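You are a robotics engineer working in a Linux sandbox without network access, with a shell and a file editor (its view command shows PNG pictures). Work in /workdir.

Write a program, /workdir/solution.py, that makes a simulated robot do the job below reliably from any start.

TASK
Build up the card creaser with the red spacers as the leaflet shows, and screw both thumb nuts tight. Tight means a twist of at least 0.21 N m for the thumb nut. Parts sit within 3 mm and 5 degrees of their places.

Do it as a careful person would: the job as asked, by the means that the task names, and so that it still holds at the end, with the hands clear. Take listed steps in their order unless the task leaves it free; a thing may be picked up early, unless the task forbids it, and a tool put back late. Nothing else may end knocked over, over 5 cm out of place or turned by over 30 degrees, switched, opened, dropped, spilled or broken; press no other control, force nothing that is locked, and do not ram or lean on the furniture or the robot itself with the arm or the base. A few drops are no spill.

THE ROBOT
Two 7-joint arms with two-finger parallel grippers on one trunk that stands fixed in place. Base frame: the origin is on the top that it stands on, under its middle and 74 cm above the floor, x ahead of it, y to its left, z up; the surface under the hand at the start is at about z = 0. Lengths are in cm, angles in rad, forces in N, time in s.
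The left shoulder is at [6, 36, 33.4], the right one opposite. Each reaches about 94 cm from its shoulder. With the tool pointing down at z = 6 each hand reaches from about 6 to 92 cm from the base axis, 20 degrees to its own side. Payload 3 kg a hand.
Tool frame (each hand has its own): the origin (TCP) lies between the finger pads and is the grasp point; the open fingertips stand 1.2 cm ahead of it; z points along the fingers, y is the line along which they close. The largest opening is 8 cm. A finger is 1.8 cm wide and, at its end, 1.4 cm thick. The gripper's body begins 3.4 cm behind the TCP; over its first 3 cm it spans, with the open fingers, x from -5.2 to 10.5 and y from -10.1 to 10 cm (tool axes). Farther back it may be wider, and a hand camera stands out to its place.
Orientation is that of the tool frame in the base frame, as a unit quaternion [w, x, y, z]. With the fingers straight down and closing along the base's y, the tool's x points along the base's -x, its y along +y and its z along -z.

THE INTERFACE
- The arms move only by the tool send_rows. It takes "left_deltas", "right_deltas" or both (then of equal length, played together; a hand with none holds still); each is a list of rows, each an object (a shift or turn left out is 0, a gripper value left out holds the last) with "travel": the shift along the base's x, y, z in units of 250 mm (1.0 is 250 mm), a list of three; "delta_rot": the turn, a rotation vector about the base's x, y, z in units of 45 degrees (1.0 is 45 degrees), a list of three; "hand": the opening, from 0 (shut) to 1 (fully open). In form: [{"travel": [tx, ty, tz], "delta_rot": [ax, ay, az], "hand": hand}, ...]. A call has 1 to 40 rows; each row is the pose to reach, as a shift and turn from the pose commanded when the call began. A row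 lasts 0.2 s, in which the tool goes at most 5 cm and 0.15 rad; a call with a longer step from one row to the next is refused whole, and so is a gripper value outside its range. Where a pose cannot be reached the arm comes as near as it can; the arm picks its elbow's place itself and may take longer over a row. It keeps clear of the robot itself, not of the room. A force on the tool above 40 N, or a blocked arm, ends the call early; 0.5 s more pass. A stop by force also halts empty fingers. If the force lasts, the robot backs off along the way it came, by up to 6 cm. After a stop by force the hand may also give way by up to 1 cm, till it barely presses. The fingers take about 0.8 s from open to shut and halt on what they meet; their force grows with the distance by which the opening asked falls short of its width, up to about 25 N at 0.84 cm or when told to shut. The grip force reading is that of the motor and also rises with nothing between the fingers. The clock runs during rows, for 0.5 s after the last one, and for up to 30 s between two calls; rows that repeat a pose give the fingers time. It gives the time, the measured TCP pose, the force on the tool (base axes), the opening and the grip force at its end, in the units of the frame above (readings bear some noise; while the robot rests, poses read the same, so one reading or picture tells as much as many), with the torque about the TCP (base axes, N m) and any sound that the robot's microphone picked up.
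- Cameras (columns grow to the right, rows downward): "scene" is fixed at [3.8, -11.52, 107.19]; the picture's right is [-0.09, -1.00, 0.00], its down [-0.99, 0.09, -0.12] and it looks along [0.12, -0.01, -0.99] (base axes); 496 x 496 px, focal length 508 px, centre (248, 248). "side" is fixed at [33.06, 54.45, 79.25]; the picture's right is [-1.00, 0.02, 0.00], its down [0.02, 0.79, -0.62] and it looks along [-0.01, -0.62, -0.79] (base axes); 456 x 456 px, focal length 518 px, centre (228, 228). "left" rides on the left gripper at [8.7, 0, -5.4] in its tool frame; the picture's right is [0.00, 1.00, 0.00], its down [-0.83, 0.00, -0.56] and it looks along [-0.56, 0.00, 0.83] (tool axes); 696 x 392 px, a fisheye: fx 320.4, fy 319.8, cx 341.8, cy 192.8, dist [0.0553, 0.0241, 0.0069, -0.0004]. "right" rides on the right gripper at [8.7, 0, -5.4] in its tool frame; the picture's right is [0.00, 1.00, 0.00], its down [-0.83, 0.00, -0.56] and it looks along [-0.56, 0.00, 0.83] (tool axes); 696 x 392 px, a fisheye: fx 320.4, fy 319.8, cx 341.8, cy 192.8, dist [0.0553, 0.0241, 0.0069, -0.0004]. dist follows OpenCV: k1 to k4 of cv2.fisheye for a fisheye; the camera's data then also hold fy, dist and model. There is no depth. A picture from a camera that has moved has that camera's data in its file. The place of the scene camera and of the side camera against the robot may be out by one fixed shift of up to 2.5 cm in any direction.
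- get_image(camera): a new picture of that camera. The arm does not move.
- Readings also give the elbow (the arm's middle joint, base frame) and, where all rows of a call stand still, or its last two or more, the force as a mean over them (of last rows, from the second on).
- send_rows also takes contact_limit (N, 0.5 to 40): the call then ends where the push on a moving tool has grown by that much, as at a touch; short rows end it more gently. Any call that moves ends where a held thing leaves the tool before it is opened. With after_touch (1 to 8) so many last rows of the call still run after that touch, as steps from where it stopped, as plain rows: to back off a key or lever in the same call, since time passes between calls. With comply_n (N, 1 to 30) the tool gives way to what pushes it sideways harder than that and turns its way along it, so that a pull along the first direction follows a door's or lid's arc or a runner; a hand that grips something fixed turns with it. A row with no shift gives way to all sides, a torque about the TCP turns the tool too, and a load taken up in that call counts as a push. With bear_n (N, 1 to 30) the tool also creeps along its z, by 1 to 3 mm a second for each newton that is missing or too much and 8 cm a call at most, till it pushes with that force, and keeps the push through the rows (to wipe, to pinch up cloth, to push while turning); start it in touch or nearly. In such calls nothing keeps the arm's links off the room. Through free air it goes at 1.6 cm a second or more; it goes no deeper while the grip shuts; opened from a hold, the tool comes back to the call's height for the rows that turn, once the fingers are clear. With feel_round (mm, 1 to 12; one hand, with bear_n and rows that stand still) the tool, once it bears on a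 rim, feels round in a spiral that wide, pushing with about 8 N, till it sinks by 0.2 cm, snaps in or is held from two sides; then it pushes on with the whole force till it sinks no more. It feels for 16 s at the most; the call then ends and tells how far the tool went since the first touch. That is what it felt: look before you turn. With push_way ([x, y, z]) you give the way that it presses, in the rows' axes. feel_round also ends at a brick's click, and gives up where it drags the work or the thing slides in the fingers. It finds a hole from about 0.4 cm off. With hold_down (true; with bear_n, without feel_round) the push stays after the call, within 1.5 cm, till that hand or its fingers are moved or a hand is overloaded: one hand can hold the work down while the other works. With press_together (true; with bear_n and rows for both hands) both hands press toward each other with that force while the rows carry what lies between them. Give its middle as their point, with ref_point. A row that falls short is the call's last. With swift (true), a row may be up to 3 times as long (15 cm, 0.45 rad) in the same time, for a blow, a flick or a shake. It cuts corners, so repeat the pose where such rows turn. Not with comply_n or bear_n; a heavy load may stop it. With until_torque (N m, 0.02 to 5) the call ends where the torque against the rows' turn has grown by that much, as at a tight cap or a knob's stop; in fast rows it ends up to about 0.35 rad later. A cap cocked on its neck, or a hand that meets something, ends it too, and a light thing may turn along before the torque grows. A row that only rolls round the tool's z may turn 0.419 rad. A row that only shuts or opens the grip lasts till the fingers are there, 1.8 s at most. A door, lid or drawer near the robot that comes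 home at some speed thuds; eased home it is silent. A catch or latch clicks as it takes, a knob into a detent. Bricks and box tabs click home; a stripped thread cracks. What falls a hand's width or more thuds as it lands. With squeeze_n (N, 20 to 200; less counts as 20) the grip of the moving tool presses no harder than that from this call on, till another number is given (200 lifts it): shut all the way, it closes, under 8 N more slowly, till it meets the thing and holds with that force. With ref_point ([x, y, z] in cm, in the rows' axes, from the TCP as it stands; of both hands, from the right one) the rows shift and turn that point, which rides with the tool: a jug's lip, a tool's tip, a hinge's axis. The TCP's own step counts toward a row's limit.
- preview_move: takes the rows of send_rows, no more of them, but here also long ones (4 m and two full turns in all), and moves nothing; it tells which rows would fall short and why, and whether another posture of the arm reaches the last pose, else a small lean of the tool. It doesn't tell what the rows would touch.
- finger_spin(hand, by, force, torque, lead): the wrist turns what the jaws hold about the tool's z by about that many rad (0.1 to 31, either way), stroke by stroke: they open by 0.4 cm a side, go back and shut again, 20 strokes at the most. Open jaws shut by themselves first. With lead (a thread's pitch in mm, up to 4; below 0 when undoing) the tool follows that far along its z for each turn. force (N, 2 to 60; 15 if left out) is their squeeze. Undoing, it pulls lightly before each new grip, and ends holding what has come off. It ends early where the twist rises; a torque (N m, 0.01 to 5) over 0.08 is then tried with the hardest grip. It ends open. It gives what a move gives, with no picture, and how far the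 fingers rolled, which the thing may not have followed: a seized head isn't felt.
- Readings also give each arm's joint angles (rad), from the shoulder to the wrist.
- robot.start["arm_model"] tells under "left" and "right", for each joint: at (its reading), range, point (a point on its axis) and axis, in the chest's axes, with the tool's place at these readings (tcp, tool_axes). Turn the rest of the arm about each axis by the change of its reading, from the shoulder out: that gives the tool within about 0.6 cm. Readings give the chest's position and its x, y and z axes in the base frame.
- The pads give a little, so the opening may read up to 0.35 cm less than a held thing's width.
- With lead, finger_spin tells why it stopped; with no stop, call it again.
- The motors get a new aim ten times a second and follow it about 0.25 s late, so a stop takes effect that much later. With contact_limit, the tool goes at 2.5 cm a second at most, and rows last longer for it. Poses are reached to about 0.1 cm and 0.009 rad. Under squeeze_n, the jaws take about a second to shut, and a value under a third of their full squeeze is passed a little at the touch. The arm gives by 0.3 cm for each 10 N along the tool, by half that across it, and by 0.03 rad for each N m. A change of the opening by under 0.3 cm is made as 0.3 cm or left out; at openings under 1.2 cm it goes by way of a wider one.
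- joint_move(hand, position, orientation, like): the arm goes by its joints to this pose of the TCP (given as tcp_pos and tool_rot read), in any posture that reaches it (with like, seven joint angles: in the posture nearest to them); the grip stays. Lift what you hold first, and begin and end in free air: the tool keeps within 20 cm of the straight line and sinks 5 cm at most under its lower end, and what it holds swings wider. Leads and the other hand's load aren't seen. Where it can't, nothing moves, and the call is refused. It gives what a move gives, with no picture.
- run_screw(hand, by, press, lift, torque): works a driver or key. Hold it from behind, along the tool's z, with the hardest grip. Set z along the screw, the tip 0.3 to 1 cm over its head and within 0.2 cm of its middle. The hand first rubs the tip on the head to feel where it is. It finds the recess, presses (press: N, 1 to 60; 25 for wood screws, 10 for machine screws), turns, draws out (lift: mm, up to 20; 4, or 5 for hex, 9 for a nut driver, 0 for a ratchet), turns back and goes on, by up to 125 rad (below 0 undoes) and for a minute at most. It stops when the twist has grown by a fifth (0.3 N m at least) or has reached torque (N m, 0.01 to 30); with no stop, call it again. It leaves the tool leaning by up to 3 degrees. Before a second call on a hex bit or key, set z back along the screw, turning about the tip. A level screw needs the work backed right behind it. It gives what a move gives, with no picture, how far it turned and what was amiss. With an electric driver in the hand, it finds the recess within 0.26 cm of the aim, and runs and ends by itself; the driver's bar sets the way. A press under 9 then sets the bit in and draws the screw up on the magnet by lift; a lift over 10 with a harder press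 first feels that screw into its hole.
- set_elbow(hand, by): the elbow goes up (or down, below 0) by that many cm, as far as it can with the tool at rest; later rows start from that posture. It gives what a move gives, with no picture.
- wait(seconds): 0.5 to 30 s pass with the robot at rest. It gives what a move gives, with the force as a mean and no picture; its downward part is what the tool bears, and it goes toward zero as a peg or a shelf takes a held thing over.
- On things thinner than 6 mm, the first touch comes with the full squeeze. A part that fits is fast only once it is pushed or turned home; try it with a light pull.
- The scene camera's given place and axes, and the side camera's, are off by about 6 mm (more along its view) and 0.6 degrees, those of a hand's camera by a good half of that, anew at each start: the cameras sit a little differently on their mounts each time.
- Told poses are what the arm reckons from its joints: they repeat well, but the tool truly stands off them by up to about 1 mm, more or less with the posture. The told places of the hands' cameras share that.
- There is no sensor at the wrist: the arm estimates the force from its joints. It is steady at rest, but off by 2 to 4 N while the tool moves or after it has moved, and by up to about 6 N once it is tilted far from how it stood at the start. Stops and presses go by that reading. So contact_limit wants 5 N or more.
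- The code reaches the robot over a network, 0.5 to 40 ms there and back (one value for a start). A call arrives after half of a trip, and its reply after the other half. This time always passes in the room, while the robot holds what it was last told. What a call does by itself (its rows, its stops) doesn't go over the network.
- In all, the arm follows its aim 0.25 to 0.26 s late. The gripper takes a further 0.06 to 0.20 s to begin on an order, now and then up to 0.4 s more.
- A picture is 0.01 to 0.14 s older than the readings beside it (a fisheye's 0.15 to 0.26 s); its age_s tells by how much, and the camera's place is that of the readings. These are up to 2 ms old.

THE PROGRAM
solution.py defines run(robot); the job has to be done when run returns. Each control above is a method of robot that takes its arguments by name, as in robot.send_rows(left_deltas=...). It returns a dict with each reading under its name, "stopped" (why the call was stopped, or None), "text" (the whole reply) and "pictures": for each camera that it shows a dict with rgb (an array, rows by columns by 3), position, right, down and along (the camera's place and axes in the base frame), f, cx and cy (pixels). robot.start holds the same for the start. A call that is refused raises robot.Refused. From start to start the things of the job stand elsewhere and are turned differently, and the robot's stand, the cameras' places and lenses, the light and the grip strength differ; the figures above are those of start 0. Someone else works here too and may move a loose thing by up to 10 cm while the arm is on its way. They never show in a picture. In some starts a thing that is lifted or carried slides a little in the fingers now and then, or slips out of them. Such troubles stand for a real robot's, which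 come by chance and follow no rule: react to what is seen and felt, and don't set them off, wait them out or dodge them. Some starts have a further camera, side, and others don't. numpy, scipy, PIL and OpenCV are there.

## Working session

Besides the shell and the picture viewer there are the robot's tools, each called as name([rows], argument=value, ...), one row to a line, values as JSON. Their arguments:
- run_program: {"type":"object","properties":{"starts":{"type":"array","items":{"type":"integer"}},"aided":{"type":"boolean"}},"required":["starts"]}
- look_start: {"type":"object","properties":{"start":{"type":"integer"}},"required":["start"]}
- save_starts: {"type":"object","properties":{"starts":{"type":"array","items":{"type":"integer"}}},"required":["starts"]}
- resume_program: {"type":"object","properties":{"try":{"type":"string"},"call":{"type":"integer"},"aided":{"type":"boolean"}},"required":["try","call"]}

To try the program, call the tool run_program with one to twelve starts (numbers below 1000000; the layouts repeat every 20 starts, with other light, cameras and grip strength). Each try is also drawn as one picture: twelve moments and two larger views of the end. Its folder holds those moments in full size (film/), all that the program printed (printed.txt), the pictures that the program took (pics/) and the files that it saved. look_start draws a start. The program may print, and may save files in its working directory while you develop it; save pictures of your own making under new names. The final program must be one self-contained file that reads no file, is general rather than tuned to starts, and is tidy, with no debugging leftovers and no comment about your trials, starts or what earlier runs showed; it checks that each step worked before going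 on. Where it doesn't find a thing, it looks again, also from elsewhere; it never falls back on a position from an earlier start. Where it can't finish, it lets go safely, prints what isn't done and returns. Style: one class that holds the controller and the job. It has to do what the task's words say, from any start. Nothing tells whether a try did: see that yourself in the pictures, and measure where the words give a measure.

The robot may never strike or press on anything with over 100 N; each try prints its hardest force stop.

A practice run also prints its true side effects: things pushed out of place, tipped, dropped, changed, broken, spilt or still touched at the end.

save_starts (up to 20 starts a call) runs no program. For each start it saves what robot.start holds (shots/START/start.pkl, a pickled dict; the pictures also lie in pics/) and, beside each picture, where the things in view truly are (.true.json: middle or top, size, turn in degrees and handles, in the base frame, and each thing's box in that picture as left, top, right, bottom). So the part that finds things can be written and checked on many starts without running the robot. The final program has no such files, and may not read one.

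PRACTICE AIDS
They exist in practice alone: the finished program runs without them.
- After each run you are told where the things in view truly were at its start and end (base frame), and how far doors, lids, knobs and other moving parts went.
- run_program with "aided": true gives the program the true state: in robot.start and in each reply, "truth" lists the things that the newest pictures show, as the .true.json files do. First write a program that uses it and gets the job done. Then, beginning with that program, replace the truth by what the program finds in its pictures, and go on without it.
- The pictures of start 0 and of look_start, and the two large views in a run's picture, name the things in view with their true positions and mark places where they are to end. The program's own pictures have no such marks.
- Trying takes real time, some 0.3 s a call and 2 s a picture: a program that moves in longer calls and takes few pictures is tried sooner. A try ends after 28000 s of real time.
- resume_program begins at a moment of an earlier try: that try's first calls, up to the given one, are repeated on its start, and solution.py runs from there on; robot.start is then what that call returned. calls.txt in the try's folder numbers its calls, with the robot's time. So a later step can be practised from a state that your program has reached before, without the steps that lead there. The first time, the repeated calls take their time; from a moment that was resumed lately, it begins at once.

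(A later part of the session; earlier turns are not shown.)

```bash
cd /workdir; cat src/00_head.py src/10_motion.py
```

```text
"""Builds up the card creaser as its leaflet shows and tightens both thumb nuts.

Lengths are in cm, angles in rad and forces in N, all in the robot's base frame.
"""
from contextlib import suppress
from itertools import islice, product
from types import SimpleNamespace as Record

import cv2
import numpy as np
from scipy.optimize import least_squares
from scipy.spatial.transform import Rotation

# The leaflet's steps: what goes on the shaft at the yellow dot and on the one at the black dot.
STEPS = [("collar", "collar"), ("wheel", "roller"), ("spacer", "spacer"), ("wheel", "roller"),
         ("collar", "collar"), ("bridge",), ("nut", "nut")]

# Half the width between the jaws, half the length, height, radii of end face and bore, height of the grip, colour.
KINDS = {
    "collar": Record(radius=1.4, reach=1.4, height=1.2, rim=1.38, bore=0.76, grip=1.35, colour="steel"),
    "wheel": Record(radius=2.8, reach=2.8, height=1.6, rim=2.55, bore=0.76, grip=1.35, colour="yellow"),
    "roller": Record(radius=2.8, reach=2.8, height=1.6, rim=2.78, bore=0.76, grip=1.35, colour="black"),
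    "spacer": Record(radius=1.3, reach=1.3, height=4.8, rim=1.29, bore=0.72, grip=4.2, colour="red"),
    "short spacer": Record(radius=1.3, reach=1.3, height=3.2, rim=1.29, bore=0.72, grip=2.6, colour="blue"),
    "bridge": Record(radius=1.5, reach=4.7, height=1.0, rim=1.5, bore=0.46, grip=1.35, colour="green"),
    "nut": Record(radius=1.4, reach=1.4, height=1.8, rim=1.36, bore=0.42, grip=1.7, colour="yellow"),
}
BRIDGE_HOLE = 0.46
# The turned parts' upper halves, as radius and height from the bore outward.
PROFILES = {
    "collar": [(0.72, 0.48), (0.84, 0.6), (1.34, 0.6), (1.4, 0.54)],
    "wheel": [(0.72, 0.68), (0.84, 0.8), (2.44, 0.8), (2.5, 0.74), (2.5, 0.21), (2.8, 0.01)],
    "roller": [(0.72, 0.68), (0.84, 0.8), (2.68, 0.8), (2.8, 0.68)],
    "spacer": [(0.72, 2.28), (0.84, 2.4), (1.24, 2.4), (1.3, 2.34)],
    "short spacer": [(0.72, 1.48), (0.84, 1.6), (1.24, 1.6), (1.3, 1.54)],
    "nut": [(0.4, 0.89), (0.41, 0.9), (1.3, 0.9), (1.36, 0.82)],
}
THREAD = Record(pitch_mm=1.25, roll=36, twist=0.26, stroke=1.1)

# The creaser's base in its own frame: y runs from the black dot's shaft to the yellow dot's.
PLATE = np.array([4.905, 7.40, 1.4])
SHAFT_Y = 2.85
SHAFT_SHOULDER, SHAFT_TIP = 11.7, 13.6
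DOT = Record(x=-3.895, radius=0.59)
SCREW = Record(y=8.67, z=0.72, radius=0.495)
LEAFLET = Record(half_width=21.0, height=26.5, lean=0.55)

# The gripper as boxes in the tool frame (x, y, z from and to): palm, motor, camera, camera stalk.
HAND_BOXES = np.array([[-2.2, 2.2, -10.2, 10.2, -10.5, -3.4], [-5.2, -2.0, -1.9, 1.9, -8.0, -4.1],
                       [6.6, 10.7, -1.9, 1.9, -7.6, -3.3], [2.0, 8.0, -0.8, 0.8, -10.0, -5.5]])
CORNERS = np.array([corner for box in HAND_BOXES for corner in product(*box.reshape(3, 2))])
PAD = Record(ahead=1.2, half_width=0.9)
# How far down a part's side the pads must reach: on a creasing wheel, past its ridge.
LEAST_BITE, WHEEL_BITE = 0.55, 1.05
# A finger's thickness, with the stretch of the tool's z over which it holds.
FINGER = [(1.4, -0.7, 1.2), (2.0, -2.0, -0.7), (2.6, -3.4, -2.0)]
JAW_PLAY = 1.0
# How far a fit may shift and turn a part: about the axes of the tool that holds it, and when it has fallen.
IN_PADS = [0.2, 0.05, 0.2, 0, 0.1, 0]
ANY_POSE = [0.3, 0.3, 0.3, 0.2, 0.2, 0.2]
APPROACH = 7.0
# How far the robot keeps a hand off the foot and the column of its own arm and of the other one.
OWN_GUARD, OTHER_GUARD = (2.0, 1.8), (2.8, 4.2)
# Leans of the tool for parts that it cannot reach from straight above.
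TILTS = np.radians([0, -20, -10, 12, 24, 35, 45])
FINE_TILTS = np.radians([0, -24, -21, -18, -14, -10, -5, 8, 16, 24, 32, 40, 45, 48, 51, 60])
# Searches for a grip: the leans, whether in fine steps and off the middle, the elbow's swings, the room to spare.
FROM_ABOVE = Record(tilts=[0.0], fine=False, swings=[0], least_gap=0)
WIDER_SEARCHES = [Record(tilts=TILTS, fine=False, swings=[0], least_gap=0),
                  Record(tilts=FINE_TILTS, fine=True, swings=[0], least_gap=0),
                  Record(tilts=TILTS, fine=False, swings=[0.5, -0.5, 1, -1], least_gap=0),
                  Record(tilts=FINE_TILTS, fine=True, swings=[0, 0.5, -0.5], least_gap=-0.25)]
# The leans in which the tool sets a part down, and how far a part may lean then and still come to stand.
TILT_RANGE, SAFE_LEAN = np.radians([-27, 55]), np.radians(19)
SIDE = {"left": 1, "right": -1}
UP = np.array([0.0, 0.0, 1.0])

# Poses of the left hand (x, y, z, yaw and tilt in degrees); the right hand takes their mirror images.
PARK = (37, 46, 46, 0, 0)
OPEN_AIR = (32, 8, 30, 0, 0)
LOOKOUTS = [(36, 24, 34, 0, 20), (26, 6, 34, -180, 10), (20, -8, 34, -90, 20)]
MORE_LOOKOUTS = [(13, -9, 34, -90, 10), (42, 2, 36, 0, 25), (40, 40, 34, -180, 5)]
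# Places of the tool beside the base, in its own x and y, from which its camera still has the base in view.
VIEW_SHIFTS = np.array([(0, 0), (6, 0), (0, 6), (0, -6), (6, 6), (6, -6), (12, 0), (6, 12), (6, -12)])

# The table as a grid of cells for plan views, and the least step in colour that counts as an edge.
CELL = 0.2
GRID = np.stack(np.meshgrid(np.arange(-6, 68, CELL), np.arange(-64, 64, CELL), indexing="ij"), -1)
EDGE_CONTRAST = 0.09
CREASE = 0.5
LEAST_MERIT = 0.6
SEAT_MERIT = 0.33

# Where to try a part next that does not go on its shaft, in the tool's x and y.
NUDGES = [(0, 0), (0, 0), (0.15, 0), (-0.15, 0), (0, 0.15), (0, -0.15), (0.3, 0), (-0.3, 0)]
FITTING_PUSH = 9
TRIES = 12


class Setback(Exception):
    """A step did not work out as planned."""


class Refusal(Setback):
    """A move cannot be made."""


class CreaserBuilder:
    """The controller and the job."""

    def __init__(self, robot):
        self.robot = robot
        self.state = dict(robot.start)
        self.arms = robot.start["arm_model"]
        self.chest = np.array(robot.start["chest position"], float)
        self.commanded = {hand: self.pose(hand) for hand in SIDE}
        self.mounts = {hand: np.zeros(6) for hand in SIDE}
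        self.parts = []
        self.base = None
        self.leaflet = None
        self.seats = []
        self.aims = {}
        self.held = None
        self.turned_down = []
        self.in_doubt = True
        self.parked = {hand: self.arm_balls(hand, self.inverse(hand, *(value[None] for value in self.post(hand, PARK)))[0])[0]
                       for hand in SIDE}

    # ---------------------------------------------------------------- geometry

    @staticmethod
    def turn(axis, angle):
        """Rotation matrices about a vector, for one angle or an array of them."""
        return Rotation.from_rotvec(np.multiply.outer(angle, np.asarray(axis, float))).as_matrix()

    @classmethod
    def tool_axes(cls, yaw, tilt=0.0):
        """The tool pointing down, leant about its closing line (camera side up) and turned about z."""
        return cls.turn(UP, yaw) @ cls.turn([0, 1, 0], tilt) @ np.diag([-1.0, 1.0, -1.0])

    @staticmethod
    def heading(direction):
        return np.arctan2(direction[..., 1], direction[..., 0])

    # ---------------------------------------------------------------- the arms' model

    def forward(self, hand, joints):
        """Points and axes of all joints, and the tool's pose, for each row of joint angles."""
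        arm = self.arms[hand]
        axes = np.tile(np.eye(3), (len(joints), 1, 1))
        origin = np.tile(self.chest, (len(joints), 1))
        points, lines = [], []
        for point, line, angle in zip(np.array(arm["point"]), np.array(arm["axis"]), (joints - arm["at"]).T):
            points.append(axes @ point + origin)
            lines.append(axes @ line)
            axes = axes @ self.turn(line / np.linalg.norm(line), angle)
            origin = points[-1] - axes @ point
        return (np.stack(points, 1), np.stack(lines, 1), axes @ arm["tcp"] + origin,
                axes @ np.transpose(arm["tool_axes"]))

    def inverse(self, hand, places, axes, swing=0.0, start=None):
        """Joint angles for tool poses with the elbow swung out by a set angle, and which of them are reached."""
        low, high = np.transpose(self.arms[hand]["range"]) + [[0.06], [-0.06]]
        if start is None:
            bearing = self.heading(places - 20 * axes[:, :, 2] - self.forward(hand, np.zeros((1, 7)))[0][0, 1])
            roll = SIDE[hand] * (self.heading(axes[:, :, 1]) - np.pi / 2 - bearing)
            start = np.tile([0.0, 0.3, 0.0, 2.2, 0.0, 1.0, 0.0], (len(places), 1))
            start[:, 0] = -SIDE[hand] * bearing
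            start[:, 2] = swing
            start[:, 6] = (roll + 1.25 * np.pi) % (2 * np.pi) - 1.25 * np.pi
        joints = start
        for _ in range(20):
            points, lines, tcp, tool = self.forward(hand, joints)
            error = np.hstack([(places - tcp) / 30, Rotation.from_matrix(axes @ tool.swapaxes(1, 2)).as_rotvec()])
            if np.abs(error).max() < 1e-4:
                break
            rates = np.concatenate([np.cross(lines, tcp[:, None] - points) / 30, lines], 2)
            rates[:, 2] = 0
            step = (rates @ np.linalg.solve(rates.swapaxes(1, 2) @ rates + 1e-3 * np.eye(6), error[..., None]))[..., 0]
            joints = np.clip(joints + step / np.maximum(1, np.abs(step).max(1, keepdims=True) / 0.5), low, high)
        return joints, np.linalg.norm(error, axis=1) < 3e-3

    def arm_balls(self, hand, joints):
        """Balls (x, y, z, radius) that cover an arm: six for the upper arm, then elbow to wrist, then the hand."""
        points, lines, tcp, tool = self.forward(hand, joints)
        shoulder, upper, elbow, wrist = points[:, 1], points[:, 2], points[:, 3], points[:, 4]
        forearm = lines[:, 4] * np.sign(np.sum(lines[:, 4] * (wrist - elbow), 1, keepdims=True))
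        balls = [(shoulder + k * lines[:, 1], 6) for k in (-7, 0, 7)]
        balls += [(shoulder + k * (upper - shoulder), 6) for k in (0.25, 0.5, 0.75)]
        balls += [(elbow + k * lines[:, 3], 6) for k in (-5.5, 0, 5.5)]
        balls += [(wrist - back * forearm - SIDE[hand] * aside * lines[:, 5], radius) for back, aside, radius in
                  [(32, 0, 6), (26, 0, 6), (20, 0, 6), (14, 6, 4.5), (7, 8.5, 4.5), (0, 8, 5.5), (0, 0, 5.3)]]
        balls += [(tcp + tool @ place, radius) for place, radius in
                  [([0, 0, -25.2], 4.5), ([0, 0, -20.7], 5), ([0, 0, -14.5], 4.8), ([-4.5, 4.5, -12.5], 3),
                   ([0, 0, -2], 11)]]
        return np.stack([np.c_[centre, np.full(len(joints), radius)] for centre, radius in balls], 1)

    @staticmethod
    def trunk_balls(hand=None, share=1.0):
        """Balls that cover the camera post and the arms' feet, with a share of the guard that a hand must keep."""
        balls = [(0, 0, z, radius) for z, radius in [(0.5, 4.5), (2, 4.5), (3.5, 4.6), (7, 2.6)]]
        balls += [(x, y, 9.65, 1) for x in np.arange(6.3, -8, -1) for y in (-1.75, -0.9, 0, 0.9, 1.75) if x > 5 or abs(y) > 1]
        balls += [(-0.37 * k, 0, 10 + k, 2.7 if k < 12 else 4.5) for k in range(0, 70, 4)]
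        for arm, y in zip(SIDE, (36, -36)):
            foot, column = (0, 0) if hand is None else OWN_GUARD if arm == hand else OTHER_GUARD
            feet = [(6, y, 1, 7.5), (6, y, 7, 6.8), (-2, y, 6, 6.5)]
            feet += [(x, y + aside, 1.5, 6) for x in (-3, 2) for aside in (-3.5, 3.5)]
            balls += [(*place, radius + share * foot) for *place, radius in feet]
            balls += [(6, y, z, 6 + share * column) for z in (14, 20, 26, 33)]
        return np.array(balls, float)

    @staticmethod
    def box_gap(places, axes, boxes, balls):
        """For each tool pose, the least distance from boxes in the tool frame to any ball."""
        local = ((balls[:, :3] - places[:, None]) @ axes).astype(np.float32)
        gaps = [np.linalg.norm(np.maximum(np.maximum(box[0::2] - local, local - box[1::2]), 0), axis=2)
                for box in np.asarray(boxes, np.float32)]
        return (np.min(gaps, 0) - balls[:, 3]).min(1, initial=np.inf)

    @staticmethod
    def finger_boxes(opening):
        return [[-0.95, 0.95, *sorted([side * opening / 2, side * (opening / 2 + thick)]), back, front]
                for side in (1, -1) for thick, back, front in FINGER]

    def hand_gap(self, places, axes, opening, balls):
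        """The room that the gripper has to spare beyond its margins, for each tool pose."""
        return np.minimum(self.box_gap(places, axes, HAND_BOXES, balls) - 0.4,
                          2 * (self.box_gap(places, axes, self.finger_boxes(opening), balls) - 0.1))

    def arm_gap(self, hand, joints, balls):
        """The room that the arm has to spare from elbow to wrist, for each row of joint angles."""
        arm = self.arm_balls(hand, joints)[:, 6:-1]
        gaps = np.linalg.norm(arm[:, :, None, :3] - balls[:, :3], axis=3) - arm[:, :, None, 3] - balls[:, 3]
        return np.minimum(gaps.min((1, 2)), (arm[..., 2] - arm[..., 3]).min(1)) - 0.5

    # ---------------------------------------------------------------- moving

    @staticmethod
    def other(hand):
        return "right" if hand == "left" else "left"

    def call(self, control, **arguments):
        try:
            reply = getattr(self.robot, control)(**arguments)
        except self.robot.Refused as refusal:
            raise Refusal(f"the robot refused {control}: {refusal}") from None
        self.state.update(reply)
        if self.held is not None and "left the tool" in (reply.get("stopped") or ""):
            self.commanded[self.held.hand] = self.pose(self.held.hand)
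            raise self.loss()
        return reply

    def loss(self):
        """Notes that the held part is gone, and takes the hand off the shaft if it is over one."""
        kind, hand = self.held.kind, self.held.hand
        self.in_doubt = True
        self.let_go()
        if min(np.linalg.norm((self.pose(hand)[0] - self.shaft(side))[:2]) for side in (0, 1)) < 3.5:
            self.rise(hand)
        return Setback(f"the {kind} slipped out of the fingers")

    def pose(self, hand):
        w, x, y, z = self.state[hand + "_tool_rot"]
        return np.array(self.state[hand + "_tcp_pos"], float), Rotation.from_quat([x, y, z, w]).as_matrix()

    def joints(self, hand):
        return np.array(self.state[hand + "_joint angles"], float)

    def opening(self, hand):
        return self.state[hand + "_opening"]

    def rows(self, hand, place, axes=None, step=2.5, roll=0.12):
        """Rows that lead in a straight line from the pose last commanded to a new one."""
        origin, tool = self.commanded[hand]
        turn = np.zeros(3) if axes is None else Rotation.from_matrix(axes @ tool.T).as_rotvec()
        angle = np.linalg.norm(turn) + 1e-9
        count = min(40, int(max(np.linalg.norm(place - origin) / step, angle / roll)) + 1)
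        return [{"travel": ((place - origin) * k / count / 25).tolist(),
                 "delta_rot": (turn * min(1, roll * k / angle) / (np.pi / 4)).tolist()} for k in range(1, count + 1)]

    def move(self, hand, place, axes=None, step=2.5, roll=0.12, **options):
        """Moves in a straight line and returns why the move was stopped, if it was."""
        rows = self.rows(hand, place, axes, step, roll)
        stopped = self.call("send_rows", **{hand + "_deltas": rows}, **options)["stopped"]
        self.note_command(hand, place, self.commanded[hand][1] if axes is None else axes, stopped)
        return stopped

    def note_command(self, hand, place, axes, stopped):
        """Keeps the commanded pose, which the arm follows more steadily than corrections from its readings."""
        arrived = not stopped and np.linalg.norm(self.pose(hand)[0] - place) < 0.4
        self.commanded[hand] = (place, axes) if arrived else self.pose(hand)

    def set_jaws(self, hand, opening):
        self.call("send_rows", **{hand + "_deltas": [{"hand": float(np.clip(opening / 8, 0, 1))}]})

    def swing_to(self, hand, joints, place=None, axes=None):
        """Goes by the joints, in legs short enough to stay on the path that was checked."""
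        start = self.joints(hand)
        legs = int(np.abs(joints - start)[:6].max() / 0.8) + 1
        for leg, like in enumerate(np.linspace(start, joints, legs + 1)[1:], 1):
            tcp, tool = (value[0] for value in self.forward(hand, like[None])[2:])
            if leg == legs and place is not None:
                tcp, tool = place, axes
            x, y, z, w = Rotation.from_matrix(tool).as_quat().tolist()
            stopped = self.call("joint_move", hand=hand, position=tcp.tolist(), orientation=[w, x, y, z],
                                like=like.tolist())["stopped"]
            self.note_command(hand, tcp, tool, stopped)
            if stopped:
                raise Setback(f"the {hand} arm was stopped on its way: {stopped}")

    def obstacles(self, hand, room, other_arm):
        """What a hand has to keep clear of, and what its arm has to."""
        return [np.vstack([room, self.trunk_balls(hand, share), other_arm + [0, 0, 0, share * OTHER_GUARD[1]]])
                for share in (1, 0.45)]

    def routes(self, hand, joints, place, axes):
        """Lists of postures on clear ways to a pose: directly, or up and toward the open, across and down again."""
        other = self.other(hand)
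        for_hand, for_arm = self.obstacles(hand, self.room_balls(), self.arm_balls(other, self.joints(other)[None])[0])
        boxes = [*HAND_BOXES, *self.finger_boxes(self.opening(hand)), *self.load_boxes(hand)]
        origin, tool = self.pose(hand)
        ends, places = np.array([self.joints(hand), joints]), np.array([origin, place])
        narrow = []
        for pull, height in product((0, 0.35, 0.7), (0, 14, 22, 30, 38)):
            raised = places + pull * (self.post(hand, OPEN_AIR)[0] - places) * [1, 1, 0]
            raised[:, 2] = np.maximum(raised[:, 2], height)
            above, reached = self.inverse(hand, raised, np.array([tool, axes]), start=ends)
            postures = [ends[0], *above[reached & (np.linalg.norm(raised - places, axis=1) > 1)], ends[1]]
            path = np.vstack([np.linspace(a, b, int(np.abs(b - a).max() / 0.06) + 2)
                              for a, b in zip(postures, postures[1:])])
            tcp, tools = self.forward(hand, path)[2:]
            gaps = np.minimum.reduce([self.box_gap(tcp, tools, boxes, for_hand), self.arm_gap(hand, path, for_arm),
                                      tcp[:, 2] - (5 if self.leaflet else LEAFLET.height + 2)])
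            apart = np.minimum(*[np.linalg.norm((tcp - end)[:, :2], axis=1) for end in (tcp[0], tcp[-1])])
            spare = (gaps - np.minimum(2, min(gaps[0], gaps[-1], 1.0) - 0.3 + 0.25 * apart)).min()
            if spare >= 0:
                yield postures[1:]
            elif gaps.min() > min(gaps[0], gaps[-1], 0.6) - 0.3:
                narrow.append((spare, postures[1:]))
        for _, postures in sorted(narrow, key=lambda way: -way[0]):
            yield postures

    def travel(self, hand, place, axes, joints=None):
        """Takes the tool through free air to a pose, by another way if the robot refuses one."""
        if joints is None:
            (joints,), (reached,) = self.inverse(hand, place[None], axes[None])
            if not reached:
                raise Setback(f"the {hand} hand does not reach {np.round(place)}")
        for skipped in (0, 1, 3, 6):
            postures = next(islice(self.routes(hand, joints, place, axes), skipped, None), None)
            if postures is None:
                break
            try:
                for posture in postures[:-1]:
                    self.swing_to(hand, posture)
                self.swing_to(hand, joints, place, axes)
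            except Refusal:
                continue
            if np.linalg.norm(self.pose(hand)[0] - place) < 1:
                return
        raise Refusal(f"the {hand} arm has no clear way to {np.round(place)}")

    def post(self, hand, post):
        """One of the fixed poses for parking and looking, on a hand's own side."""
        x, y, z, yaw, tilt = post
        return np.array([x, SIDE[hand] * y, z], float), self.tool_axes(np.radians(SIDE[hand] * yaw), np.radians(tilt))

    def take_post(self, hand, post):
        place, axes = self.post(hand, post)
        here, tool = self.pose(hand)
        if np.linalg.norm(here - place) > 0.5 or np.abs(tool - axes).max() > 0.05:
            self.travel(hand, place, axes)

    def make_way_for(self, hand):
        self.take_post(self.other(hand), PARK)

    def park(self):
        for hand in sorted(SIDE, key=lambda hand: -SIDE[hand] * self.pose(hand)[0][1]):
            self.take_post(hand, PARK)
```

```bash
cd /workdir; cat src/20_vision.py src/25_find.py
```

```text
    # ---------------------------------------------------------------- seeing

    def look(self, hand):
        """A picture from a hand's camera, taken at rest."""
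        self.call("wait", seconds=0.5)
        return self.view_of(hand, self.call("get_image", camera=hand)["pictures"][hand])

    @staticmethod
    def view_of(hand, picture):
        """A picture scaled so that the grey table comes out as 1 in every channel, with its camera."""
        image = picture["rgb"].astype(np.float32)
        pixels = image[::4, ::4].reshape(-1, 3)
        grey = pixels[(np.ptp(pixels, axis=1) < 0.22 * pixels.max(1)) & (pixels.max(1) > 0.5 * np.median(pixels))]
        axes = Rotation.from_matrix(np.transpose([picture["right"], picture["down"], picture["along"]])).as_matrix()
        return Record(hand=hand, lens=picture, image=image / np.median(grey if len(grey) else pixels + 1, 0),
                      origin=np.array(picture["position"], float), axes=axes)

    def eye(self, view):
        """Where the camera truly was, given the measured error of its mount."""
        mount = self.mounts[view.hand]
        return view.origin + view.axes @ mount[:3], view.axes @ self.turn(mount[3:], 1.0)

    def project(self, view, points):
        origin, axes = self.eye(view)
        local, lens = (points - origin) @ axes, view.lens
        off_axis = np.hypot(local[..., 0], local[..., 1]) + 1e-9
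        angle = np.minimum(np.arctan2(off_axis, local[..., 2]), 1.5)
        scale = angle * np.polyval([*lens["dist"][::-1], 1], angle * angle) / off_axis
        return local[..., :2] * scale[..., None] * [lens["f"], lens["fy"]] + [lens["cx"], lens["cy"]]

    @staticmethod
    def sample(image, pixels):
        return cv2.remap(image, pixels.astype(np.float32), None, cv2.INTER_LINEAR, borderMode=cv2.BORDER_REPLICATE)

    @staticmethod
    def inside(view, pixels, margin=3):
        return np.all((pixels > margin) & (pixels < np.array(view.image.shape[1::-1]) - 1 - margin), axis=-1)

    @staticmethod
    def likeness(image, colour):
        """How well each pixel has a colour, from 0 to 1. Steel is grey, so it goes by brightness."""
        red, green, blue = np.moveaxis(image, -1, 0)
        light = (red + green + blue) / 3 + 0.1
        tint = (np.maximum(np.maximum(red, green), blue) - np.minimum(np.minimum(red, green), blue)) / light
        if colour == "steel":
            return np.clip(np.log(light) + 0.7, 0, 1.2)
        if colour == "grey":
            return np.clip(2.5 - 7 * tint, 0, 1)
        if colour == "black":
            return np.clip(3.5 - 5 * light, 0, 1) * np.clip(2.5 - 7 * tint, 0, 1)
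        excess, full = {"yellow": (np.minimum(red - blue, 1.6 * (green - blue)), 0.7), "red": (red - 1.6 * green, 0.5),
                        "blue": (blue - red, 0.7), "green": (np.minimum(green - red, 2 * (green - blue)), 0.3)}[colour]
        return np.clip(1.5 * excess / light / full - 0.3, 0, 1)

    @staticmethod
    def ring_edges(centre, radius, faces=((0, 1), (0, 1)), count=36):
        """A level circle: points, tangents, and the normals of the two faces that meet there (outward, upward)."""
        angles = np.arange(count) * 2 * np.pi / count
        outward = np.c_[np.cos(angles), np.sin(angles), np.zeros(count)]
        return np.hstack([centre + radius * outward, np.cross(UP, outward)] + [out * outward + up * UP for out, up in faces])

    @staticmethod
    def box_edges(half_x, half_y, height):
        """The long edges of a box's top and foot, in the same form."""
        edges = []
        for outward, along in [((1, 0, 0), (0, 1, 0)), ((0, 1, 0), (1, 0, 0))]:
            for side in (1, -1):
                size = np.array([half_x, half_y, 0])
                for share in np.linspace(-0.88, 0.88, int(1.5 * size @ along) + 6):
                    point = size * (side * np.array(outward) + share * np.array(along))
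                    edges += [[*point + level * height / 2 * UP, *along, *level * UP, *side * np.array(outward)]
                              for level in (1, -1)]
        return np.array(edges)

    def outline(self, kind):
        """The edges of a part or of the base about its middle, and how much each counts where it is no silhouette."""
        if kind == "base":
            rim = self.box_edges(*PLATE)
            marks = [([DOT.x, y, PLATE[2] / 2], DOT.radius) for y in (SHAFT_Y, -SHAFT_Y)]
            marks += [([0, y, SCREW.z - PLATE[2] / 2], SCREW.radius) for y in (SCREW.y, -SCREW.y)]
            groups = [(rim[rim[:, 2] > 0], 0)] + [(self.ring_edges(*mark, count=14), 1) for mark in marks]
        elif kind == "bridge":
            shape = KINDS[kind]
            groups = [(self.box_edges(shape.reach, shape.radius, shape.height), CREASE)]
            groups += [(self.ring_edges([x, 0, shape.height / 2], BRIDGE_HOLE, count=14), 1) for x in (SHAFT_Y, -SHAFT_Y)]
        else:
            half = np.array(PROFILES[kind])
            corners = np.vstack([half, half[::-1] * [1, -1]])
            normals = (np.roll(corners, -1, 0) - corners)[:, ::-1] * [-1, 1]
            groups = [(self.ring_edges(z * UP, radius, (normals[k - 1], normals[k]), 48 if radius > 1 else 24), CREASE)
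                      for k, (radius, z) in enumerate(corners)]
            for z in np.linspace(-0.75, 0.75, int(5 * half[-1, 1])) * half[-1, 1]:
                wall = self.ring_edges(z * UP, half[-1, 0], ((1, 0), (1, 0)), 72)
                outward, sideways = wall[:, 6:9], wall[:, 3:6] * np.tan(np.pi / 72)
                groups.append((np.c_[wall[:, :3], np.tile(UP, (72, 1)), outward + sideways, outward - sideways], 0))
        edges = np.vstack([np.c_[edges, np.full(len(edges), counts)] for edges, counts in groups])
        return Record(kind=kind, edges=edges)

    def visible_edges(self, outline, eye):
        """The points of an outline that the body itself does not hide from an eye, and how much each counts."""
        edges = outline.edges
        facing = [np.sum((eye - edges[:, :3]) * edges[:, k:k + 3], 1) > 0 for k in (6, 9)]
        counts = np.where(facing[0] ^ facing[1], 1, (facing[0] & facing[1]) * edges[:, 12])
        edges, counts = edges[counts > 0], counts[counts > 0]
        if outline.kind in PROFILES:
            rays = eye - edges[:, :3]
            rays = edges[:, None, :3] + np.geomspace(0.08, 5, 14)[:, None] * (rays / np.linalg.norm(rays, axis=1)[:, None])[:, None]
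            radius, z = np.hypot(rays[..., 0], rays[..., 1]), np.abs(rays[..., 2])
            radii, levels = np.transpose(PROFILES[outline.kind])
            inner = np.interp(z, levels[:2], radii[:2])
            outer = np.interp(z, levels[:1:-1], radii[:1:-1])
            free = ~np.any((z < levels[1] - 0.01) & (radius > inner + 0.01) & (radius < outer - 0.01), 1)
            edges, counts = edges[free], counts[free]
        return edges, counts

    def match_edges(self, view, outline, centre, axes, reach):
        """Seeks the picture's edge across each visible point of an outline, within some pixels."""
        edges, counts = self.visible_edges(outline, (self.eye(view)[0] - centre) @ axes)
        pixels = self.project(view, edges[:, :3] @ axes.T + centre)
        along = self.project(view, (edges[:, :3] + 0.01 * edges[:, 3:6]) @ axes.T + centre) - pixels
        along /= np.linalg.norm(along, axis=1, keepdims=True) + 1e-12
        across = along[:, ::-1] * [-1, 1]
        offsets = np.arange(-round(2 * reach) - 4, round(2 * reach) + 5) / 2
        lines = pixels[:, None] + across[:, None] * offsets[:, None]
        profile = sum(self.sample(view.image, lines + along[:, None] * k) for k in (-1, 0, 1)) / 3
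        contrast = np.linalg.norm(profile[:, 4:] - profile[:, :-4], axis=2)
        before, middle, after = contrast[:, :-4], contrast[:, 2:-2], contrast[:, 4:]
        worth = np.where((middle >= before) & (middle >= after), middle, 0) / (1 + (offsets[4:-4] / reach) ** 2)
        best = np.arange(len(pixels)), worth.argmax(1)
        bend = np.minimum(before[best] - 2 * middle[best] + after[best], -1e-6)
        shift = offsets[4:-4][best[1]] + np.clip(0.5 * (before[best] - after[best]) / bend, -0.5, 0.5)
        framed = self.inside(view, pixels, reach + 2)
        found = framed & (worth[best] > EDGE_CONTRAST)
        return Record(points=edges[found, :3], pixels=(pixels + across * shift[:, None])[found], across=across[found],
                      weight=(counts * np.minimum(1, middle[best] / (3 * EDGE_CONTRAST)))[found],
                      agreement=counts ** 2 @ (found & (np.abs(shift) < 1)) / (counts ** 2 @ np.maximum(framed, 0.5)))

    def fit(self, views, part, freedom, reaches=(5, 3, 2), frame=np.eye(3), calibrate=False):
        """Moves a part until its outline lies on the pictures' edges, and gives the agreement in each picture.

        freedom tells how far it may shift along and turn about the axes of a frame. With calibrate the
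        cameras' mounts are fitted along with it.
        """
        outline = self.outline(part.kind)
        spread = np.r_[freedom, calibrate * np.tile([0.4] * 3 + [0.007] * 3, 2)]
        free = spread > 0

        def placed(unknowns):
            values = np.zeros(len(spread))
            values[free] = unknowns * spread[free]
            if calibrate:
                self.mounts = dict(zip(SIDE, values[6:].reshape(2, 6)))
            return part.centre + frame @ values[:3], self.turn(frame @ values[3:6], 1.0) @ part.axes

        def misfit(unknowns, matches):
            centre, axes = placed(unknowns)
            return np.concatenate([0.3 * unknowns] + [
                match.weight * np.sum((self.project(view, match.points @ axes.T + centre) - match.pixels) * match.across, 1)
                for view, match in zip(views, matches)])

        unknowns = np.zeros(free.sum())
        for reach in reaches:
            matches = [self.match_edges(view, outline, *placed(unknowns), reach) for view in views]
            unknowns = least_squares(misfit, unknowns, args=(matches,), loss="cauchy", f_scale=reach / 5, max_nfev=8).x
        centre, axes = placed(unknowns)
        agreement = [self.match_edges(view, outline, centre, axes, 2).agreement for view in views]
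        return Record(kind=part.kind, centre=centre, axes=axes, agreement=np.array(agreement))

    def colour_share(self, view, part):
        """How well a part has its colour in a picture, on its upper face or else at its middle."""
        shape = KINDS[part.kind]
        face = self.ring_edges(np.sign(part.axes[2, 2]) * shape.height / 2 * UP, 0.75 * shape.radius, count=16)[:, :3]
        points = part.centre + np.array([face, face * [0.4, 0.4, 0]]) @ part.axes.T
        colours = self.sample(view.image, self.project(view, points))
        return self.likeness(colours, "grey" if shape.colour == "steel" else shape.colour).mean(1).max()

    @staticmethod
    def upright(part):
        return abs(part.axes[2, 2]) > 0.995

    @classmethod
    def bearing(cls, part):
        """The heading of the bridge's length, or that in which a round part leans."""
        if part.kind == "bridge":
            return cls.heading(part.axes[:, 0])
        return 0.0 if cls.upright(part) else cls.heading(part.axes[:, 2])

    def floor(self, points):
        """The height of what lies under points: the table or the base's plate."""
        if self.base is None:
            return np.zeros(points.shape[:-1])
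        local = (points[..., :2] - self.base.centre[:2]) @ self.base.axes[:2, :2]
        return PLATE[2] * np.all(np.abs(local) < PLATE[:2], axis=-1)

    def plan_view(self, view, colour, height):
        """A picture's likeness to a colour as seen from above at a height, and which cells the picture covers."""
        pixels = self.project(view, np.dstack([GRID, self.floor(GRID) + height]))
        image = self.likeness(view.image, colour)
        if colour == "green" and self.base is not None:
            corners = np.array([[x, y, z] for x in (1, -1) for y in (1, -1) for z in (0.5, -0.5)])
            for size in (PLATE + 0.1, [1.4, SCREW.y + 1.3, PLATE[2]]):
                hull = cv2.convexHull(np.int32(self.project(view, corners * size @ self.base.axes.T + self.base.centre)))
                cv2.fillConvexPoly(image, hull, 0)
        return self.sample(image, pixels), self.inside(view, pixels)

    @staticmethod
    def stencil(half_length, half_width, yaw, bore=None):
        """Weights that answer to a rectangle, or to a ring with a bore, against what lies round it."""
        span = np.arange(-int(np.hypot(half_length, half_width) / CELL) - 4, 0.5) * CELL
        x, y = np.meshgrid(*[np.r_[span, -span[-2::-1]]] * 2, indexing="ij")
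        if bore is None:
            beyond = np.maximum(abs(x * np.cos(yaw) + y * np.sin(yaw)) - half_length,
                                abs(y * np.cos(yaw) - x * np.sin(yaw)) - half_width)
        else:
            beyond = np.hypot(x, y) - half_length
        body, hole = beyond < -0.1, np.hypot(x, y) < (bore or 0) - 0.1
        body &= np.hypot(x, y) >= (bore or 0)
        border = (beyond > 0.1) & (beyond < 0.6)
        share = 0.35 if hole.any() else 0
        return body / body.sum() - (1 - share) * border / border.sum() - share * hole / max(1, hole.sum())

    def peaks(self, views, colour, height, stencils, threshold):
        """Where a stencil answers best in two pictures at once: the place and the stencil's number, best first."""
        plans = [self.plan_view(view, colour, height) for view in views]
        scores = np.array([np.sort([cv2.filter2D(plan, -1, stencil) * covered for plan, covered in plans], 0)[-2:].mean(0)
                           for stencil in stencils])
        best = scores.max(0)
        rows, columns = np.nonzero((best > threshold) & (best == cv2.dilate(best, np.ones((11, 11)))))
        order = np.argsort(-best[rows, columns])
        return [(GRID[cell], scores[:, cell[0], cell[1]].argmax()) for cell in zip(rows[order], columns[order])]

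    def find_leaflet(self, views):
        """The middle and the heading of the leaflet's foot: a long straight step from table to paper."""
        plans = [self.plan_view(view, "steel", 0) for view in views]
        step = np.r_[-np.ones(4), 0, np.ones(4)][:, None] / 4
        rises = [np.clip(cv2.filter2D(plan, -1, step), -0.1, 0.15) * covered for plan, covered in plans]
        rise = (np.sum(rises, 0) / np.maximum(2, np.sum([covered for _, covered in plans], 0))).astype(np.float32)
        span = np.arange(-LEAFLET.half_width, LEAFLET.half_width, CELL)
        best = Record(score=0.03, foot=None)
        for yaw in np.radians(np.arange(-30, 30.1, 1)):
            line = np.zeros((len(span) + 1, len(span) + 1), np.float32)
            cells = np.rint(np.outer([-np.sin(yaw), np.cos(yaw)], span) / CELL).astype(int) + len(span) // 2
            np.add.at(line, tuple(cells), 1 / len(span))
            scores = cv2.filter2D(rise, -1, line, borderType=cv2.BORDER_CONSTANT)
            scores[GRID[..., 0] < self.base.centre[0] + 2 * PLATE[0]] = 0
            if scores.max() > best.score:
                foot = GRID[np.unravel_index(scores.argmax(), scores.shape)]
                best = Record(score=scores.max(), foot=np.r_[foot, 0], axes=self.turn(UP, yaw))
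        return None if best.foot is None else best

    def on_open_table(self, point):
        """Whether a loose part could lie here: not in the leaflet, the robot or a shaft."""
        trunk = self.trunk_balls()
        if np.min(np.linalg.norm(trunk[:, :3] - point, axis=1) - trunk[:, 3]) < 0:
            return False
        if min(np.linalg.norm((point - self.shaft(side))[:2]) for side in (0, 1)) < 2:
            return False
        depth, along, _ = (point - self.leaflet.foot) @ self.leaflet.axes
        return depth < 0 or abs(along) > LEAFLET.half_width

    def candidates(self, views, kind, lying=False, propped=False):
        """Parts of a kind that the pictures suggest, each with how well its outline and colour bear it out."""
        shape = KINDS[kind]
        yaws = np.arange(12) * np.pi / 12
        if lying:
            middle, level, freedom = shape.radius, 1.5 * shape.radius, [0.3, 0.3, 0, 0, 0, 0.2]
            stencils = [self.stencil(shape.height / 2 + 0.15, shape.radius, yaw) for yaw in yaws]
        elif kind == "bridge":
            middle, level, freedom = shape.height / 2, shape.height, [0.3, 0.3, 0, 0, 0, 0.2]
            stencils = [self.stencil(shape.reach, shape.radius, yaw) for yaw in yaws]
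        else:
            middle, level, freedom = shape.height / 2, shape.height, [0.3, 0.3, 0, 0, 0, 0]
            stencils = [self.stencil(shape.rim, shape.rim, 0, shape.bore)]
        threshold = (0.12 if shape.colour == "steel" else 0.3) * (0.6 if propped else 1)
        found = []
        for place, number in self.peaks(views, shape.colour, level + 0.6 * propped, stencils, threshold):
            centre = np.r_[place, self.floor(place) + middle]
            if len(found) < 14 and self.on_open_table(centre):
                axes = self.turn(UP, yaws[number]) @ self.turn([0, 1, 0], lying * np.pi / 2)
                guess = Record(kind=kind, centre=centre, axes=axes)
                seeing = [view for view in views if self.inside(view, self.project(view, centre), 8)]
                fits = [self.fit(seeing, start, ANY_POSE if propped else freedom, (2.5 * shape.radius, 3, 2))
                        for start in (self.propped_poses(guess) if propped else [guess])]
                for part in fits:
                    part.merit = np.mean(sorted([0, 0] + [self.merit(view, part) for view in seeing])[-2:])
                found.append(max(fits, key=lambda part: part.merit))
        return found

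    def propped_poses(self, part):
        """How a part might rest that lies on top of another thing, or leans on it from any side."""
        poses = [Record(kind=part.kind, centre=part.centre + 1.5 * UP, axes=part.axes)]
        for angle in np.arange(6) * np.pi / 3:
            leant = Record(kind=part.kind, centre=part.centre * [1, 1, 0],
                           axes=self.turn([np.cos(angle), np.sin(angle), 0], 1.2 / KINDS[part.kind].reach) @ part.axes)
            leant.centre[2] = 0.45 - self.part_balls(leant)[:, 2].min()
            poses.append(leant)
        return poses

    def shaft(self, side):
        """The foot of the shaft at the yellow dot (0) or at the black dot (1)."""
        return self.base.centre + self.base.axes @ [0, SHAFT_Y * (1 - 2 * side), PLATE[2] / 2]


    def merit(self, view, part):
        """How well a picture bears a part out, by its outline and its colour."""
        agreement = self.match_edges(view, self.outline(part.kind), part.centre, part.axes, 2).agreement
        return agreement * min(1, self.colour_share(view, part) / 0.6)

    def seek(self, view, part, freedom, shifts, frame=np.eye(3)):
        """The best fit of a part in one picture, from several first guesses."""
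        guesses = [Record(kind=part.kind, centre=part.centre + frame @ shift, axes=part.axes) for shift in shifts]
        fits = [self.fit([view], guess, freedom, (7, 4, 2), frame) for guess in guesses]
        best = max(fits, key=lambda fit: fit.agreement[0])
        best.merit = self.merit(view, best)
        return best
```

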